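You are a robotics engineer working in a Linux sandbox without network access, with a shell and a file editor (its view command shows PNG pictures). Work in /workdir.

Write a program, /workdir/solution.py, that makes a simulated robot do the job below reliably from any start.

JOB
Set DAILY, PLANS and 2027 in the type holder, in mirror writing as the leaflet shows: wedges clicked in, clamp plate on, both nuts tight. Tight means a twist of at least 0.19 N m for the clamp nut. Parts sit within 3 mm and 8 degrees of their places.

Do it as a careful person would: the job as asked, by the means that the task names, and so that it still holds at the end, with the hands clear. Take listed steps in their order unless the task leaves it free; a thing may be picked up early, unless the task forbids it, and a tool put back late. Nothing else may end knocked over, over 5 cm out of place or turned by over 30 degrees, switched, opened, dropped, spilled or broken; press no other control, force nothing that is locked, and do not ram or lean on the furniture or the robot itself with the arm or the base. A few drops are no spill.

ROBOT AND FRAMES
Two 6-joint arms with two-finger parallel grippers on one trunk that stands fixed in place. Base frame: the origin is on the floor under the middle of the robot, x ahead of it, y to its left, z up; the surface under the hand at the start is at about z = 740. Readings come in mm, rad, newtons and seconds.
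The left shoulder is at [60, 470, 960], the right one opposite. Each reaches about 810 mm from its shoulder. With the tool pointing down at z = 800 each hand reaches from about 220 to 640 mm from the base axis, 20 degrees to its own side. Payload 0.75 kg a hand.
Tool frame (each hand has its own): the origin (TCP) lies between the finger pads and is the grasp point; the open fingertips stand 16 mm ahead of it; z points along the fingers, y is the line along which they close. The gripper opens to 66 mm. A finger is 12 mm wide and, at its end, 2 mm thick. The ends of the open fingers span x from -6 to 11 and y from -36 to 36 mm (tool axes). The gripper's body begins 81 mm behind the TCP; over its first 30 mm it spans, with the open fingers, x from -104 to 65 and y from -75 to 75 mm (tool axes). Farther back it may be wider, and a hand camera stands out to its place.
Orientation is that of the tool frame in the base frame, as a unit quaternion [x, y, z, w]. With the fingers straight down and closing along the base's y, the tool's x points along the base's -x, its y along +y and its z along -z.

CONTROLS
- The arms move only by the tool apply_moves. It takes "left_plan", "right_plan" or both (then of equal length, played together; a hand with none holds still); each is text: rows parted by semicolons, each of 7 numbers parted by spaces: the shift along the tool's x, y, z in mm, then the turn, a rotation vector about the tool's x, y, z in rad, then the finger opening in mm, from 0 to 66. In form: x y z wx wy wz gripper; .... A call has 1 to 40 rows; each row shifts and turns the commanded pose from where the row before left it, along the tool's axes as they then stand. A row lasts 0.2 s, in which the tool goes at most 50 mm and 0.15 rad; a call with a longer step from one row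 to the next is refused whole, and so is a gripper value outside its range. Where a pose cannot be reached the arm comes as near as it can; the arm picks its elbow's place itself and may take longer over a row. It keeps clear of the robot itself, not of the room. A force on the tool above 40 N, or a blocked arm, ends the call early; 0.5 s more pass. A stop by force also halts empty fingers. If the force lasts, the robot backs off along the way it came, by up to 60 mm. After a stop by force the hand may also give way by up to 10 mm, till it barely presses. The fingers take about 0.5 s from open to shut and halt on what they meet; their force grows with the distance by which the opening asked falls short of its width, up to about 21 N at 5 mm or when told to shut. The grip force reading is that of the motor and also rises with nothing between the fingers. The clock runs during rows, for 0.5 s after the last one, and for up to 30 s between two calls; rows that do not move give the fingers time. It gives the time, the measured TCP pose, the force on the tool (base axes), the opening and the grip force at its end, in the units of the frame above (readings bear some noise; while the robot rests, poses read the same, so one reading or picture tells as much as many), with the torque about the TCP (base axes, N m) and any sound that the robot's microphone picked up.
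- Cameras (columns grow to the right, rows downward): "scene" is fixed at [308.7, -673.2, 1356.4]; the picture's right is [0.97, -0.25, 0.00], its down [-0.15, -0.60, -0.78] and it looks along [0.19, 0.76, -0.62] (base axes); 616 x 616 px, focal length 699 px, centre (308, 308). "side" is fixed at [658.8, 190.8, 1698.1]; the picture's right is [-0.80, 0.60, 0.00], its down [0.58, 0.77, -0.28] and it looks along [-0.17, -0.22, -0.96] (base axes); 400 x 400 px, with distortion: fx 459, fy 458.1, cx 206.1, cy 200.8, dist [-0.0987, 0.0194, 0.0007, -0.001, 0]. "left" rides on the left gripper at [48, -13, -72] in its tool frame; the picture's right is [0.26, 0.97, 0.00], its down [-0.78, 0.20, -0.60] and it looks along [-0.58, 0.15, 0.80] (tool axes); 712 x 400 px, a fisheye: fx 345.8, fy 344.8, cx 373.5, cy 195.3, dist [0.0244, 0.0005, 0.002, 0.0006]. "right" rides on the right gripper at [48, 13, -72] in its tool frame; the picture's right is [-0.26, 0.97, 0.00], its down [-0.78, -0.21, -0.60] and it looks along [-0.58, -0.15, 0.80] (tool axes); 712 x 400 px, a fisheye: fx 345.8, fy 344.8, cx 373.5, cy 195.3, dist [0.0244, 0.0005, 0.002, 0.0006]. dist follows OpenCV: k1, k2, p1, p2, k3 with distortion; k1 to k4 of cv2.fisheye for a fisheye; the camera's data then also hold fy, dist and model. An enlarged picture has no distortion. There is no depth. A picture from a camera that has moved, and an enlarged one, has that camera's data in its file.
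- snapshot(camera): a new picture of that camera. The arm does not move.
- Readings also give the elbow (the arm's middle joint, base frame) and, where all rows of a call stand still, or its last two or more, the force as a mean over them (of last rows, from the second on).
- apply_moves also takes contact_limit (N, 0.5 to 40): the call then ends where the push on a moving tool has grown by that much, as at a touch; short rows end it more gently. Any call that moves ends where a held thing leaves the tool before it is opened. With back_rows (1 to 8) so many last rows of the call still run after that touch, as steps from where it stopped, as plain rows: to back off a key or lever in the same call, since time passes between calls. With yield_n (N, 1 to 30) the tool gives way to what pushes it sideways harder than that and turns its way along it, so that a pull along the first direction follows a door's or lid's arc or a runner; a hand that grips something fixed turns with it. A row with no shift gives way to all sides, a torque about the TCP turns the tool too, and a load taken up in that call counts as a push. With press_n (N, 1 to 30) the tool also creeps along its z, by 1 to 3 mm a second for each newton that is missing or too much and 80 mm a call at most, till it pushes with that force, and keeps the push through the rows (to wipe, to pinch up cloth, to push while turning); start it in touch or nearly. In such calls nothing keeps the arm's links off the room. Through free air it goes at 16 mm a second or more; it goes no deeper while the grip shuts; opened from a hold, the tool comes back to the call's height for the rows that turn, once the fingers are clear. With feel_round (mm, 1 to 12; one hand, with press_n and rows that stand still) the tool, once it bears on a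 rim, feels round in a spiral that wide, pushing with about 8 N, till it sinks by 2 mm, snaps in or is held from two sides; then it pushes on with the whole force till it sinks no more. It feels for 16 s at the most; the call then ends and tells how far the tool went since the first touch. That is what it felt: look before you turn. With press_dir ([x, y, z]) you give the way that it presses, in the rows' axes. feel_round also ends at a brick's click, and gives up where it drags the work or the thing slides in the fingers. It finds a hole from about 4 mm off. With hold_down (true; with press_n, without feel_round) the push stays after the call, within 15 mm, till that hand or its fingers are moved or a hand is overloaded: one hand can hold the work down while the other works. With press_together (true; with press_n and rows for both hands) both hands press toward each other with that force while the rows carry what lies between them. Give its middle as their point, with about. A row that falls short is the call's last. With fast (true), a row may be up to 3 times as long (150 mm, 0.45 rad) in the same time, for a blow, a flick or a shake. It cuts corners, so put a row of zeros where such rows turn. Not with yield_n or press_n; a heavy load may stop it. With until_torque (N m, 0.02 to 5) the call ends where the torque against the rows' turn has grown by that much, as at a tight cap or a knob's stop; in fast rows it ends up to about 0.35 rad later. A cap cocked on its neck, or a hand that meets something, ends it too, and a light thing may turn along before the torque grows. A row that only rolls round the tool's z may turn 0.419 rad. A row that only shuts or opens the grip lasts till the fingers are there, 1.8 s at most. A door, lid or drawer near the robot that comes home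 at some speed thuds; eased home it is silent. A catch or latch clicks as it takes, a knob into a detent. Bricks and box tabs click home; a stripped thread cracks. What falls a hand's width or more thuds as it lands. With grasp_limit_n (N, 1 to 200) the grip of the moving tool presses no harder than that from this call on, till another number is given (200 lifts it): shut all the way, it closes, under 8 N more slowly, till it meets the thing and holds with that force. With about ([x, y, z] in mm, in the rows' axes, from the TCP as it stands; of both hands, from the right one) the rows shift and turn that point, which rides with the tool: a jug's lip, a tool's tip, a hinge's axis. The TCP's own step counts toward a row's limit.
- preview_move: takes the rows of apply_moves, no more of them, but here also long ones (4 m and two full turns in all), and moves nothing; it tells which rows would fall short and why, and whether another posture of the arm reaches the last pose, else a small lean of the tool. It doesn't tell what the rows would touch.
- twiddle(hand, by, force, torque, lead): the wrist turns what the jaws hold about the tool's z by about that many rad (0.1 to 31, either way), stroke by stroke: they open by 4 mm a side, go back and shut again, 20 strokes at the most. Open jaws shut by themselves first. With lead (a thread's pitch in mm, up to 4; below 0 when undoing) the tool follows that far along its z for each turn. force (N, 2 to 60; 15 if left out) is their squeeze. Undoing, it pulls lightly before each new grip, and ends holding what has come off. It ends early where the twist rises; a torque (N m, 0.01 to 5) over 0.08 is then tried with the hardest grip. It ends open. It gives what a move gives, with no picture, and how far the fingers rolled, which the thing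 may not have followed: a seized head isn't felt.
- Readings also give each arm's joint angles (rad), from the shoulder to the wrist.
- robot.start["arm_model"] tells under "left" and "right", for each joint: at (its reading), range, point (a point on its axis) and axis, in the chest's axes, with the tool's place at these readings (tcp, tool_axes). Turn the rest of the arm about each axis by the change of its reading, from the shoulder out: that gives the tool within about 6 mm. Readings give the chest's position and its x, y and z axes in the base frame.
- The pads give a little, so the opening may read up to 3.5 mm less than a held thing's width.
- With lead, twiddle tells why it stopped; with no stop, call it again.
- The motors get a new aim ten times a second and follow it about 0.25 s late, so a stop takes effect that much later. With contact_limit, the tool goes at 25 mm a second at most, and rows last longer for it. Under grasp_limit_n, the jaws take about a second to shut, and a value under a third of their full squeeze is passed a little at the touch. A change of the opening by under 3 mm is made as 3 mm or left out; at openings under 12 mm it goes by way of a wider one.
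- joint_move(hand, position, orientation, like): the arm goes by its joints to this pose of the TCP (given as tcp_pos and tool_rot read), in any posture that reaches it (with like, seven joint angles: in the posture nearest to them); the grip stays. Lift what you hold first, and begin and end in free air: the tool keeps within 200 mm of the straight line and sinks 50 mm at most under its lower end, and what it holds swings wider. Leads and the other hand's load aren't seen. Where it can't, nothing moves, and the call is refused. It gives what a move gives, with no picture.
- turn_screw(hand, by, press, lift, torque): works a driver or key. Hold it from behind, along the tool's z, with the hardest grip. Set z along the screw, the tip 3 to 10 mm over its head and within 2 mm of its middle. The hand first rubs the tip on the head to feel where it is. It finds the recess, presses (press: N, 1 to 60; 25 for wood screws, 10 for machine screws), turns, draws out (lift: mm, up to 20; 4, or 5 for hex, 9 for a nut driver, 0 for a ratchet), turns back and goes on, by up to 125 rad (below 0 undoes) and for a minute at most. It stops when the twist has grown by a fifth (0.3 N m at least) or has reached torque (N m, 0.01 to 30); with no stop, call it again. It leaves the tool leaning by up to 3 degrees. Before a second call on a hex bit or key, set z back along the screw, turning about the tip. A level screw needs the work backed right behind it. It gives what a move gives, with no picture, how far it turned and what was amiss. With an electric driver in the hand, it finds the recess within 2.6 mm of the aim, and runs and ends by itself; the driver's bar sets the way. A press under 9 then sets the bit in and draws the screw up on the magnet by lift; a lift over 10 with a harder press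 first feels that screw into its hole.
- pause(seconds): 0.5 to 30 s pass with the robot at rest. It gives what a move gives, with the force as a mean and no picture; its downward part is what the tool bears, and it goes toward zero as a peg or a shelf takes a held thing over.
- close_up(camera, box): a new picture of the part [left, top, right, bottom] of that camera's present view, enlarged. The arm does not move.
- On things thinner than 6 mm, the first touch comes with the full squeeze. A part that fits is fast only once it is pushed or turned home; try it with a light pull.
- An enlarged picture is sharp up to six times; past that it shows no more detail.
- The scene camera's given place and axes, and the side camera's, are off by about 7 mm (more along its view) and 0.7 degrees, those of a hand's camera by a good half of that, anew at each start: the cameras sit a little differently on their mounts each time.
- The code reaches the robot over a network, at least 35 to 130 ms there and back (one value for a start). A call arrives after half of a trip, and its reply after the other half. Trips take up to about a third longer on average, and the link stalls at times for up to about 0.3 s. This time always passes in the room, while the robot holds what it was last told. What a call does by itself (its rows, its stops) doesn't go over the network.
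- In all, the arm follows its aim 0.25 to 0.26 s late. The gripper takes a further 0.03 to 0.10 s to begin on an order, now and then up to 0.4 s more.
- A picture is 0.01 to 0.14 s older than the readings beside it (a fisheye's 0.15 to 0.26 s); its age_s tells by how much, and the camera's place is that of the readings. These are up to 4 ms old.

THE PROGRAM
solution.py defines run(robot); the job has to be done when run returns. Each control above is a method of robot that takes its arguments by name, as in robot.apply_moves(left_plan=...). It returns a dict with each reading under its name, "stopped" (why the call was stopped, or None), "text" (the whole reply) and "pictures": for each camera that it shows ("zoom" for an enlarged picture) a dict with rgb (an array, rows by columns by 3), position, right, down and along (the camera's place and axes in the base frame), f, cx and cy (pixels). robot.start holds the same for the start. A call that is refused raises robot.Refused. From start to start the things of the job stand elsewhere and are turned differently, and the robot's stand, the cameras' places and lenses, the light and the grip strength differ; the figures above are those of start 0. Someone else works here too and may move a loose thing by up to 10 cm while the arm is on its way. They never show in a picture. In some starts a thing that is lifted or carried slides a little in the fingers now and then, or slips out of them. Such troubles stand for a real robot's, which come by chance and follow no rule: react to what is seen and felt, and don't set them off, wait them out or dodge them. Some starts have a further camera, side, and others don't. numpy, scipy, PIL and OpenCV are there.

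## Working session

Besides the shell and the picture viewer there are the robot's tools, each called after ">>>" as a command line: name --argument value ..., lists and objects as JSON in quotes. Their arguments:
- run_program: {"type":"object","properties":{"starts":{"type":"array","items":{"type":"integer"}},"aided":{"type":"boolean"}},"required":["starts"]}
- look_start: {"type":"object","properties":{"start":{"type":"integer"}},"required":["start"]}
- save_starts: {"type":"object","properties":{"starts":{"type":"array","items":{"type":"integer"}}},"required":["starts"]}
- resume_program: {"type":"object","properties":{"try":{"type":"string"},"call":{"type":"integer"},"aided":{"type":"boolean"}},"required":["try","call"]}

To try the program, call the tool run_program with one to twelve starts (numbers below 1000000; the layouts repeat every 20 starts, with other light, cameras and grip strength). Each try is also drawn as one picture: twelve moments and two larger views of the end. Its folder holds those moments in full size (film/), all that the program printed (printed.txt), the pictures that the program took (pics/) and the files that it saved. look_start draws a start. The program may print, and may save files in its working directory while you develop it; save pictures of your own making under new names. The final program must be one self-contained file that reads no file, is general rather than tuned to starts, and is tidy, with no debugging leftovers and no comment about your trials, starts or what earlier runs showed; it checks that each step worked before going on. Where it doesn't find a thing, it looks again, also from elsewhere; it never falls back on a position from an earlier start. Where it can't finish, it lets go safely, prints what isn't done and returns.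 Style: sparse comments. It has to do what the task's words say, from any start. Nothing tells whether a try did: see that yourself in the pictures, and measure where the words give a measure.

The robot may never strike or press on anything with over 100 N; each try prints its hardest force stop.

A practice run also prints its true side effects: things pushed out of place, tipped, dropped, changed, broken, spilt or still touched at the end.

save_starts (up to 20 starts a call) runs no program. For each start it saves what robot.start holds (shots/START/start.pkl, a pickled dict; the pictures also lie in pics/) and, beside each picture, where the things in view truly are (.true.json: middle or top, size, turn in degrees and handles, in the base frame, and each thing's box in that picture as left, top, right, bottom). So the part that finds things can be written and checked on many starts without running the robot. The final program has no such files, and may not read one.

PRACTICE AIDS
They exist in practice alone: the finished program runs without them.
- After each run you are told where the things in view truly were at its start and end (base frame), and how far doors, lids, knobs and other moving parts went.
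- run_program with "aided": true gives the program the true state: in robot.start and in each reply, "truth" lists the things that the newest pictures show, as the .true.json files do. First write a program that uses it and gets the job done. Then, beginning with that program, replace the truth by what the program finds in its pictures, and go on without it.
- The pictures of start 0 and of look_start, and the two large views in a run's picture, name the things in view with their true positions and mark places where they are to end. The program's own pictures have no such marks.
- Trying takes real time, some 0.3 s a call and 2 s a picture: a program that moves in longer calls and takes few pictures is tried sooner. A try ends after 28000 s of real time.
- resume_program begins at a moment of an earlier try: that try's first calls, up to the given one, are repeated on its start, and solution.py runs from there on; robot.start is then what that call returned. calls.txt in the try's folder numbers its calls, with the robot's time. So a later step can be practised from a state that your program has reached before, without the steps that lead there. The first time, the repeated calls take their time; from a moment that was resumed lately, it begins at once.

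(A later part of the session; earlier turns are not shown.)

```bash
cd /workdir && cat src/b_vision.py | cut -c1-200
```

```text
# What may cover a spot in a picture; an outline is looked for under everything up to its own level.
FITTED, HELD, FINGER = 1, 2, 3


class Edges:
    """Points along edges, each with its direction and the side on which the even face lies."""

    def __init__(self, segments, step, shade, level, bars=None):
        X, along, inward, hiding = [], [], [], []
        for a, b, *flag in segments:
            a, b = np.array(a, float), np.array(b, float)
            length = np.linalg.norm(b - a)
            n, d = max(1, int(round(length / step))), (b - a) / length
            X += [a + (b - a) * (k + 0.5) / n for k in range(n)]
            along += [d] * n
            inward += [[-d[1], d[0], 0]] * n
            hiding += [bool(flag)] * n
        self.X, self.along, self.inward, self.hiding = map(np.array, (X, along, inward, hiding))
        self.shade, self.level, self.bars = shade, level, bars

    def in_sight(self, eye):
        if self.bars is None:
            return np.ones(len(self.X), bool)
        ray = eye - self.X
        behind = (ray * self.inward).sum(1) < 0
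        ray = np.where(np.abs(ray) < 1e-9, 1e-9, ray)[:, None]
        a, b = (self.bars[:, 0] + 0.05 - self.X[:, None]) / ray, (self.bars[:, 1] - 0.05 - self.X[:, None]) / ray
        blocked = (np.maximum(a, b).min(2) > np.maximum(np.minimum(a, b).max(2), 0)).any(1)
        return np.where(self.hiding, behind, ~blocked)


def loop(points, z):
    points = [(x, y, z) for x, y in points]
    return list(zip(points, points[1:] + points[:1]))


def rectangle(x0, x1, y0, y1):
    return np.array([(x0, y0), (x1, y0), (x1, y1), (x0, y1)], float)


def circle(x, y, r, n=24):
    a = np.arange(n) * 2 * np.pi / n
    return np.c_[np.cos(a), np.sin(a)] * r / np.cos(np.pi / n) + [x, y]


def holder_model(bevel=0.95, side=68.6, end=92.6, bed=-54.8):
    rails = [(-side, -45 - CHANNEL), (-45 + CHANNEL, -CHANNEL), (CHANNEL, 45 - CHANNEL), (45 + CHANNEL, side)]
    bars = [(a, b, Y_STOP, Y_END, RAIL) for a, b in rails]
    bars += [(-side, side, Y_END, end, RAIL), (-side - 0.5, side + 0.5, -end - 0.5, bed, BED)]
    segments = []
    for x0, x1, y0, y1, z in bars:
        segments += loop(rectangle(x0 + bevel, x1 - bevel, y0 + bevel, y1 - bevel), z)
    segments += loop(rectangle(-side + 0.5, side - 0.5, bed, Y_STOP - bevel), STOP)
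    for x, _ in ROWS:
        outline = rectangle(x - CHANNEL, x + CHANNEL, Y_STOP, Y_END)
        segments += loop(outline, FLOOR)
        for k, (a, b) in enumerate(loop(outline, 0)):
            z = (RAIL if k else STOP) - bevel
            segments.append(((*a[:2], z), (*b[:2], z), 'hiding'))
    bars.append((-side, side, bed, Y_STOP, STOP))
    return Edges(segments, 2.5, 'light', 0, np.array([[(x0, y0, 0), (x1, y1, z)] for x0, x1, y0, y1, z in bars], float))


HOLDER = holder_model()


def tone(rgb, name):
    r, g, b = np.moveaxis(rgb.astype(np.float32), -1, 0)
    return {'light': lambda: 0.3 * r + 0.5 * g + 0.2 * b, 'grey': lambda: np.minimum(np.minimum(r, g), b),
            'red': lambda: np.maximum(r - 1.6 * g + 0.4 * b, 0), 'green': lambda: np.maximum(g - r + 15, 0),
            'brass': lambda: 200 * (g - b) / (g + 20) * (0.9 * g < r) * (r < 2.6 * g)}[name]()


def lattice(counts, step):
    return np.moveaxis(np.mgrid[-counts[0]:counts[0] + 1, -counts[1]:counts[1] + 1], 0, -1) * step


def raised(points, z):
    return np.concatenate([points, np.full(points.shape[:-1] + (1,), z)], -1)


class Kind:
    """A sort of part: its box, and the bright outline on top by which it is found."""

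    def __init__(self, name, size, top, shade, enough, outlines, period=2 * np.pi):
        self.name, self.size, self.top, self.shade, self.period = name, np.array(size, float), top, shade, period
        self.glare = 1e-3 if name in ('wedge', 'plate') else 0.5
        self.enough, self.plain = enough, 0.85 if size[1] < 50 else 0.7
        self.outlines = []
        for k, points in enumerate(outlines):
            anticlockwise = cv2.contourArea(points.astype(np.float32), True) > 0
            self.outlines.append(points if anticlockwise == (k == 0) else points[::-1])
        self.segments = np.array([s for o in self.outlines for s in loop(o, top)])
        self.edges = Edges(self.segments, 1.0 if size[1] < 50 else 2.0, shade, HELD)
        self.reach = self.size[:2] / 2 + (-1.3 if name in GLYPHS else 2.5)
        self.step = 0.7 if size[1] < 50 else 2.0
        self.counts = (self.reach / self.step).astype(int)
        self.grid = lattice(self.counts, self.step).reshape(-1, 2)
        canvas = np.zeros((1400, 1400), np.float32)
        cv2.fillPoly(canvas, [np.round(o[:, ::-1] * 10 + 700).astype(np.int32) for o in self.outlines], 1.0)
        self.area, self.centroid = canvas.sum() / 100, (np.argwhere(canvas).mean(0) - 700) / 10
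        self.pattern = ndi.map_coordinates(cv2.GaussianBlur(canvas, (0, 0), 5), (self.grid * 10 + 700).T, order=1)

    def corners(self, pad=0.0):
        half = self.size[:2] / 2 + pad
        rim = rectangle(-half[0], half[0], -half[1], half[1])
        rim = np.vstack([np.linspace(a, b, 4, endpoint=False) for a, b in zip(rim, np.roll(rim, -1, 0))])
        return np.vstack([raised(rim, z) for z in (0, self.top)])


KINDS = {name: Kind(name, (25, 25 if name.isdigit() else 20, 29), 31.0, 'light', 0.75,
                    [np.array(part.split(), float).reshape(-1, 2) / 10 for part in text.split('/')],
                    np.pi if name in 'IN0' else 2 * np.pi) for name, text in GLYPHS.items()}
KINDS['wedge'] = Kind('wedge', (25, 22, 16), 16.0, 'red', 0.62, [rectangle(-12.5, 12.5, -11, 11)], np.pi)
KINDS['nut'] = Kind('nut', (24, 24, 10), 10.0, 'grey', 0.6, [circle(0, 0, 12, 48), circle(0, 0, 3.1, 16)], 1e-6)
KINDS['plate'] = Kind('plate', (64, 124, 4), 4.0, 'green', 0.6,
                      [rectangle(-31.9, 31.9, -61.9, 61.9), circle(14, 44, 3.7), circle(14, -44, 3.7)])
KNOB = np.array([2.0, 0.0])


def likeness(samples, pattern, seen=None):
    weight = np.ones(samples.shape) if seen is None else seen.astype(float)
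    total = weight.sum(-1, keepdims=True) + 1e-9
    a = (samples - (samples * weight).sum(-1, keepdims=True) / total) * weight
    b = (pattern - (pattern * weight).sum(-1, keepdims=True) / total) * weight
    return (a * b).sum(-1) / np.sqrt((a * a).sum(-1) * (b * b).sum(-1) + 1e-6)


class View:
    """A picture, its camera's pose in the holder's frame, and a mask of what is covered in it."""

    def __init__(self, picture, camera):
        self.picture, self.camera = picture, camera
        self.covered = np.zeros(picture['rgb'].shape[:2], np.uint8)
        self.tones = {}

    def copy(self):
        view = View(self.picture, self.camera)
        view.covered = self.covered
        return view

    def tone(self, name):
        if name not in self.tones:
            self.tones[name] = tone(self.picture['rgb'], name)
        return self.tones[name]

    def pixels(self, X, T=np.eye(4)):
        p = self.picture
        x, y, z = np.moveaxis(apply(inv(self.camera) @ T, X), -1, 0)
        if p.get('model') == 'fisheye':
            r = np.hypot(x, y) + 1e-9
            t = np.arctan2(r, z)
            scale = t * np.polyval([*p['dist'][::-1], 1], t * t) / r
        else:
            scale = 1 / np.maximum(z, 1e-3)
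        return np.stack([p['cx'] + p['f'] * x * scale, p['cy'] + p.get('fy', p['f']) * y * scale], -1) - 0.5

    def sample(self, image, u, outside=None):
        if outside is None:
            return ndi.map_coordinates(image, [u[..., 1], u[..., 0]], order=1, mode='nearest')
        return ndi.map_coordinates(image, [u[..., 1], u[..., 0]], order=0, cval=outside)

    def seen(self, u, level=HELD):
        return self.sample(self.covered, u, FINGER) <= level

    def cover(self, X, T, level):
        u = np.clip(self.pixels(X, T), -4000, 4000).astype(np.int32)
        self.covered = np.maximum(self.covered, cv2.fillConvexPoly(np.zeros_like(self.covered), cv2.convexHull(u), level))

    def cover_fingers(self, tool, opening):
        for sign in (-1, 1):
            corners = np.array([(24, 60, -52), (22, 25, -45), (7, 1, 17), (6, -0.5, 17), (-7, -0.5, 17),
                                (-42, 2.5, -75), (-20, 70, -70), (24, 60, -52)], float)
            corners[:, 1] = sign * (corners[:, 1] + opening / 2)
            X = np.vstack([np.linspace(a, b, 10) for a, b in zip(corners, corners[1:])])
            outline = [np.clip(self.pixels(X, tool), -4000, 4000).astype(np.int32)]
            cv2.fillPoly(self.covered, outline, FINGER)
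            cv2.polylines(self.covered, outline, True, FINGER, int(self.picture['f'] / 35))

    def fingertip(self, T, side, radius=60):
        """The pixel of a dark finger's foremost corner, which is expected at T."""
        corners = np.array([(0, 0, 0), (0, 2, 0), (-12, 0, 0), (-12, 2, 0), (5, 0, -20), (5, 9, -20), (-20, 0, -20)])
        u = self.pixels(corners * [1, side, 1], T)
        inside = np.zeros((2 * radius + 1,) * 2, np.float32)
        cv2.fillConvexPoly(inside, cv2.convexHull(np.round(u - u[0] + radius).astype(np.int32)), 1)
        weight = np.maximum(1 - np.linalg.norm(lattice((radius, radius), 1 / radius), axis=2), 0)
        light = cv2.GaussianBlur(self.picture['rgb'].max(2).astype(np.float32), (0, 0), 1)
        outer, inner = (cv2.filter2D(np.log(light + 12), -1, k / k.sum()) for k in (weight * (1 - inside), weight * inside))
        rows, columns = np.indices(light.shape)
        best = np.where(np.hypot(columns - u[0, 0], rows - u[0, 1]) < 180, outer - inner, -9).argmax()
        low, high = np.exp(inner.flat[best]) - 12, np.exp(outer.flat[best]) - 12
        dark = cv2.morphologyEx((light < 0.8 * low + 0.2 * high).astype(np.uint8), cv2.MORPH_OPEN, np.ones((5, 5), np.uint8))
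        near = np.hypot(columns - columns.flat[best], rows - rows.flat[best]) < 12
        best = np.where(near & (dark > 0), rows + 0.5 * side * columns, np.inf).argmin()
        return columns.flat[best], rows.flat[best]

    def plan(self, shade, z, centre, half, scale):
        """The picture as seen from above at a height; rows run along x and columns along y."""
        steps = np.arange(-half, half, 1 / scale)
        X = np.stack([*np.meshgrid(centre[0] + steps, centre[1] + steps, indexing='ij'),
                      np.full((len(steps),) * 2, z)], -1)
        u = self.pixels(X)
        return self.sample(self.tone(shade), u), self.seen(u), X

    def profiles(self, edges, T, offsets, reach):
        """For each edge point in view, how much each offset along its normal looks like the end of the even face."""
        keep = edges.in_sight((inv(T) @ self.camera)[:3, 3]) & self.seen(self.pixels(edges.X, T), edges.level)
        X = edges.X[keep]
        u = self.pixels(X, T)
        t = self.pixels(X + 0.2 * edges.along[keep], T) - u
        t /= np.linalg.norm(t, axis=1, keepdims=True) + 1e-9
        n = np.c_[-t[:, 1], t[:, 0]]
        n *= np.sign(((u - self.pixels(X + 0.2 * edges.inward[keep], T)) * n).sum(1, keepdims=True))
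        line = u[:, None] + n[:, None] * offsets[:, None]
        values = sum(self.sample(self.tone(edges.shade), line + k * t[:, None]) for k in (-1.5, 0, 1.5)) / 3
        slope = ndi.gaussian_filter1d(values, 1.2, axis=1, order=1) * 2
        inside = np.roll(values, 6, 1)
        strength, full = (-slope, 0.08) if edges.bars is None else (np.abs(slope), 0.03)
        strength = strength / (inside + 25)
        before = np.roll(ndi.maximum_filter1d(np.abs(slope), 6, axis=1), 8, 1) / (inside + 25)
        a, c = np.roll(strength, 1, 1), np.roll(strength, -1, 1)
        peak = (strength >= a) & (strength > c)
        seen = self.seen(line, edges.level)
        usable = seen & (np.abs(offsets) <= reach) & (inside > 0.3 * np.percentile(values[seen] if seen.any() else 0, 90))
        score = np.clip((strength - 1.2 * before - 0.008) / full, 0, 1) * peak * usable
        exact = offsets + 0.25 * (a - c) / np.minimum(a - 2 * strength + c, -1e-9)
        return X, u, n, np.where(peak, exact, offsets), score

    def fit(self, outlines, T, prior, reach, glare=1e-3):
        """Refines a pose on edges, which glare may widen by about so many pixels.
        Returns the pose, its covariance, and the number and share of points that agree."""
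        information, d = np.linalg.inv(block_diag(prior, glare ** 2)), np.zeros(7)
        steps = np.diag([0.01] * 3 + [1e-4] * 3 + [0.01])
        for k, radius in enumerate([reach] + [r for r in (10, 7, 5, 3.5, 2.5, 2.5) if r < reach]):
            offsets = np.arange(-radius - 7, radius + 3.1, 0.5)
            X, u, n, exact, score = map(np.concatenate, zip(*(self.profiles(edges, T @ twist(d[:6]), offsets, radius)
                                                              for edges in outlines)))
            if len(X) < 10:
                return T, prior, 0, 0.0
            expected, width = np.full(len(u), d[6]), radius / 2
            if k == 0 and reach > 6:
                expected, width = n @ best_shift(n, offsets, score, reach), 4.0
            best = np.arange(len(u)), (score * np.exp(-0.5 * ((offsets - expected[:, None]) / width) ** 2)).argmax(1)
            found, trust, error = u + n * exact[best][:, None], score[best], expected - exact[best]

            def residual(e):
                return ((self.pixels(X, T @ twist(e[:6])) - found) * n).sum(1) + e[6]
            for _ in range(3):
                r = residual(d)
                J = np.stack([(residual(d + s) - r) / s.sum() for s in steps], 1)
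                w = trust / (1 + (error / (0.7 * width)) ** 2) ** 2 / max(3.0, width ** 2)
                total = (J.T * w) @ J + information
                d = d - np.linalg.solve(total, (J.T * w) @ r + information @ d)
                error = residual(d)
        agree = (np.abs(error) < 1.2) & (trust > 0.3)
        return T @ twist(d[:6]), np.linalg.inv(total)[:6, :6], int(agree.sum()), agree.mean()

    def likeness(self, kind, T, least_seen=0.25):
        u = self.pixels(raised(kind.grid, kind.top), T)
        seen = self.seen(u)
        return likeness(self.sample(self.tone(kind.shade), u), kind.pattern, seen) if seen.mean() > least_seen else 0.0

    def refine(self, kind, T, prior, reach=10):
        """The pose of a part near T, and how like the part the picture is there."""
        T = self.fit([kind.edges], T, prior, reach, kind.glare)[0]
        return T, self.likeness(kind, T)

    def locate(self, kind, T, prior, radius):
        """As refine, for a part that may lie up to a radius (mm) to the side of T."""
        n = int(radius / kind.step)
        u = self.pixels(raised(lattice(kind.counts + n, kind.step), kind.top), T)
        image, seen = (sliding_window_view(a, 2 * kind.counts + 1).reshape((2 * n + 1) ** 2, -1)
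                       for a in (self.sample(self.tone(kind.shade), u), self.seen(u)))
        best = (likeness(image, kind.pattern, seen) * (seen.mean(1) > 0.25)).argmax()
        return self.refine(kind, T @ shift(*lattice((n, n), kind.step).reshape(-1, 2)[best]), prior)

    def detect(self, kinds, centre, half, base=0.0):
        """Upright parts of kinds that share a tone and a height, as (kind, pose, likeness)."""
        shade, scale = kinds[0].shade, 2.0
        image, seen, X = self.plan(shade, base + kinds[0].top, centre, half, scale)
        size = int(scale * (8 + min(kinds[0].size[:2]))) | 1
        local = cv2.dilate(image, np.ones((size, size), np.uint8))
        mask = (image > 0.6 * local) & (local > 45) & seen
        _, _, stats, centroids = cv2.connectedComponentsWithStats(mask.astype(np.uint8))
        found = []
        for area, (column, row) in zip(stats[1:, 4] / scale ** 2, centroids[1:]):
            middle, guesses = X[0, 0, :2] + np.array([row, column]) / scale, []
            for kind in (k for k in kinds if 0.55 < area / k.area < 1.6):
                yaws = np.arange(-kind.period / 2, kind.period / 2, 0.08)
                turns = np.array([rotm([0, 0, a])[:2, :2] for a in yaws])
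                points = np.einsum('aij,nj->ain', turns, kind.grid - kind.centroid) + (middle - X[0, 0, :2])[:, None]
                scores = likeness(ndi.map_coordinates(image, np.moveaxis(points, 1, 0) * scale, order=1), kind.pattern)
                for k in {scores.argmax(), (scores.argmax() + len(yaws) // 2) % len(yaws)}:
                    guesses.append((scores[k], kind, flat(*(middle - turns[k] @ kind.centroid), base, yaws[k])))
            guesses = sorted((g for g in guesses if g[0] > 0.55), key=lambda g: -g[0])[:3]
            fits = [(kind, *self.refine(kind, T, spread(2, 2, 4, 0.01, 0.01, 0.1), 6)) for _, kind, T in guesses]
            fits = [fit for fit in fits if self.likeness(*fit[:2], 0.8 if fit[0].name in GLYPHS else 0.4) > fit[0].plain]
            found += sorted(fits, key=lambda fit: -fit[2])[:1]
        return [fit for fit in found if fit[0].name != 'wedge' or not self.chamfered(*fit[:2])]

    def chamfered(self, kind, T):
        """Whether a face has the darker rim of a wedge's underside."""
        rim, inner = (self.sample(self.tone('grey'), self.pixels(kind.edges.X + d * kind.edges.inward, T)) for d in (1.1, 3.3))
        return np.median((inner + 10) / (rim + 10)) > 1.22

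    def patches(self, kind, base, centre, half):
        """Rectangles of a kind's colour, such as it shows when it has fallen over, as (misfit, pose, size)."""
        shade, gain = ('brass', 1) if kind.name in GLYPHS else (kind.shade, 0.5)
        image, seen, X = self.plan(shade, base + 22, centre, half, 2.0)
        image = cv2.morphologyEx(gain * image * seen, cv2.MORPH_OPEN, cv2.getStructuringElement(cv2.MORPH_ELLIPSE, (17, 17)))
        faces, found = np.sort(kind.size[[[0, 1], [0, 2], [1, 2]]]), []
        for level in (30, 50, 75, 100):
            for contour in cv2.findContours((image.T > level).astype(np.uint8), cv2.RETR_EXTERNAL, cv2.CHAIN_APPROX_NONE)[0]:
                middle, size, angle = map(np.array, cv2.minAreaRect(contour))
                hollow = 1 - cv2.contourArea(contour) / (size.prod() + 1)
                misfit = np.abs(np.sort(size) / 2 - faces).sum(1).min() + 40 * hollow
                found.append((misfit, flat(*X[0, 0, :2] + middle / 2, base, np.radians(angle)), size / 2))
        return [patch for patch in found if patch[0] < 18]

    def find_holder(self, centre, half=190):
        """The pose at which a bright rectangle of the holder's size lies on a dark ground."""
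        image, seen, X = self.plan('light', RAIL, centre, half, 0.5)
        image, seen = np.log(image + 10) * seen, seen.astype(np.float32)
        grid = np.moveaxis(np.mgrid[-130:131:2, -130:131:2], 0, -1)
        found = []
        for yaw in np.radians(np.arange(-30, 31, 3)):
            local = grid @ rotm([0, 0, yaw])[:2, :2]
            score = 0
            for axis, sign in ((0, -1), (0, 1), (1, -1), (1, 1)):
                beyond = sign * local[..., axis] - HALF_SIZE[axis]
                band = (np.abs(beyond) < 10) & (np.abs(local[..., 1 - axis]) < HALF_SIZE[1 - axis])
                inner, outer = ((band & side).astype(np.float32) for side in (beyond < 0, beyond > 0))
                a, n, b, m = (cv2.filter2D(i, -1, k / k.sum(), borderType=cv2.BORDER_CONSTANT)
                              for k in (inner, outer) for i in (image, seen))
                score = score + (a / (n + 1e-3) - b / (m + 1e-3)) * np.clip(3 * np.minimum(n, m), 0, 1)
            best = np.unravel_index(score.argmax(), score.shape)
            found.append((score[best], flat(*X[best][:2], 0, yaw)))
        return max(found, key=lambda f: f[0])[1]


def best_shift(normals, offsets, score, reach):
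    score = ndi.gaussian_filter1d(ndi.maximum_filter1d(score, 5, axis=1), 2.5, axis=1)
    shifts = np.mgrid[-reach:reach + 1, -reach:reach + 1].reshape(2, -1).T
    index = np.clip(np.round((shifts @ normals.T - offsets[0]) * 2).astype(int), 0, len(offsets) - 1)
    votes = score[np.arange(len(normals)), index].sum(1)
    return shifts[(votes * (1 - 0.15 * (shifts ** 2).sum(1) / reach ** 2)).argmax()]


def stated_pose(picture):
    R = Rotation.from_matrix(np.stack([picture[k] for k in ('right', 'down', 'along')], 1)).as_matrix()
    return pose(R, picture['position'])
```

```bash
cd /workdir && for s in 1024 1035 1030; do echo "--- $s"; cat runs/035_start$s/printed.txt | head -10; grep -n "== " runs/035_start$s/log.txt | awk '{print $0}' | grep -E "set_type|wedge_row|set_plate|start_nut|tighten|recover|twist_nut|run_down|close_row|relocate" | cut -c1-70 | tr '\n' ';' | cut -c1-2500; echo; done; awk 'length>120{print FILENAME":"FNR": "length}' src/*.py
```

```text
--- 1024
calls 891 real 2053 cpu 41
1:   0 == recover;46:  28 == set_type 0 Y;78:  48 == set_type 0 L;113:  71 == set_type 0 I;114:  71 == close_row 0;175: 114 == set_type 0 A;176: 114 == close_row 0;248: 166 == set_type 0 D;301: 195 == set_type 1 S;336: 219 == set_type 1 N;373: 245 == set_type 1 A;418: 279 == set_type 1 L;454: 303 == set_type 1 P;511: 336 == close_row 1;546: 354 == set_type 2 7;582: 379 == set_type 2 2;616: 402 == set_type 2 0;652: 427 == set_type 2 2;817: 536 == set_plate;896: 596 == start_nut (-44.0, -70.7);944: 632 == tighten nut;946: 634 == run_down nut;1014: 704 == twist_nut nut -2.44;1045: 727 == start_nut (44.0, -70.7);1081: 752 == tighten nut;1083: 754 == run_down nut;1174: 844 == twist_nut nut -2.23;

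--- 1035
Trouble: wedge is not where it was
calls 853 real 2058 cpu 43
1:   0 == recover;46:  28 == set_type 0 Y;78:  48 == set_type 0 L;114:  72 == set_type 0 I;149:  95 == set_type 0 A;150:  95 == close_row 0;219: 146 == set_type 0 D;272: 176 == set_type 1 S;307: 200 == set_type 1 N;342: 224 == set_type 1 A;388: 257 == set_type 1 L;431: 286 == set_type 1 P;480: 311 == set_type 2 7;514: 334 == set_type 2 2;549: 358 == set_type 2 0;583: 381 == set_type 2 2;631: 408 == close_row 2;756: 487 == recover;792: 510 == relocate wedge {<<run_path>.Arm object at 0x7fb54dbe6270>:;848: 549 == set_plate;883: 576 == start_nut (-44.0, -70.7);918: 600 == tighten nut;920: 602 == run_down nut;998: 681 == twist_nut nut -2.43;1026: 704 == start_nut (44.0, -70.7);1059: 727 == tighten nut;1061: 729 == run_down nut;1158: 827 == twist_nut nut -2.39;

--- 1030
calls 786 real 1985 cpu 36
1:   0 == recover;46:  28 == set_type 0 Y;76:  46 == set_type 0 L;111:  69 == set_type 0 I;144:  90 == set_type 0 A;145:  90 == close_row 0;207: 133 == set_type 0 D;256: 159 == set_type 1 S;296: 188 == set_type 1 N;335: 215 == set_type 1 A;376: 245 == set_type 1 L;413: 270 == set_type 1 P;460: 293 == set_type 2 7;494: 316 == set_type 2 2;532: 343 == set_type 2 0;566: 366 == set_type 2 2;739: 481 == set_plate;772: 506 == start_nut (-44.0, -70.7);811: 533 == tighten nut;813: 535 == run_down nut;894: 617 == twist_nut nut -2.74;923: 641 == start_nut (44.0, -70.7);971: 677 == tighten nut;973: 679 == run_down nut;1049: 756 == twist_nut nut -2.63;

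src/b_vision.py:168: 122
src/b_vision.py:188: 124
src/b_vision.py:192: 125
src/b_vision.py:224: 122
src/b_vision.py:297: 121
src/b_vision.py:303: 127
src/b_vision.py:310: 125
src/b_vision.py:313: 125
src/c_arm.py:45: 123
src/c_arm.py:197: 123
src/d_job.py:49: 127
src/d_job.py:154: 131
src/d_job.py:201: 123
src/d_job.py:214: 122
src/d_job.py:217: 122
src/d_job.py:235: 123
src/d_job.py:291: 125
src/d_job.py:368: 130
src/d_job.py:380: 133
src/d_job.py:390: 124
src/d_job.py:392: 122
src/d_job.py:473: 132
src/d_job.py:563: 123
src/d_job.py:754: 124
```

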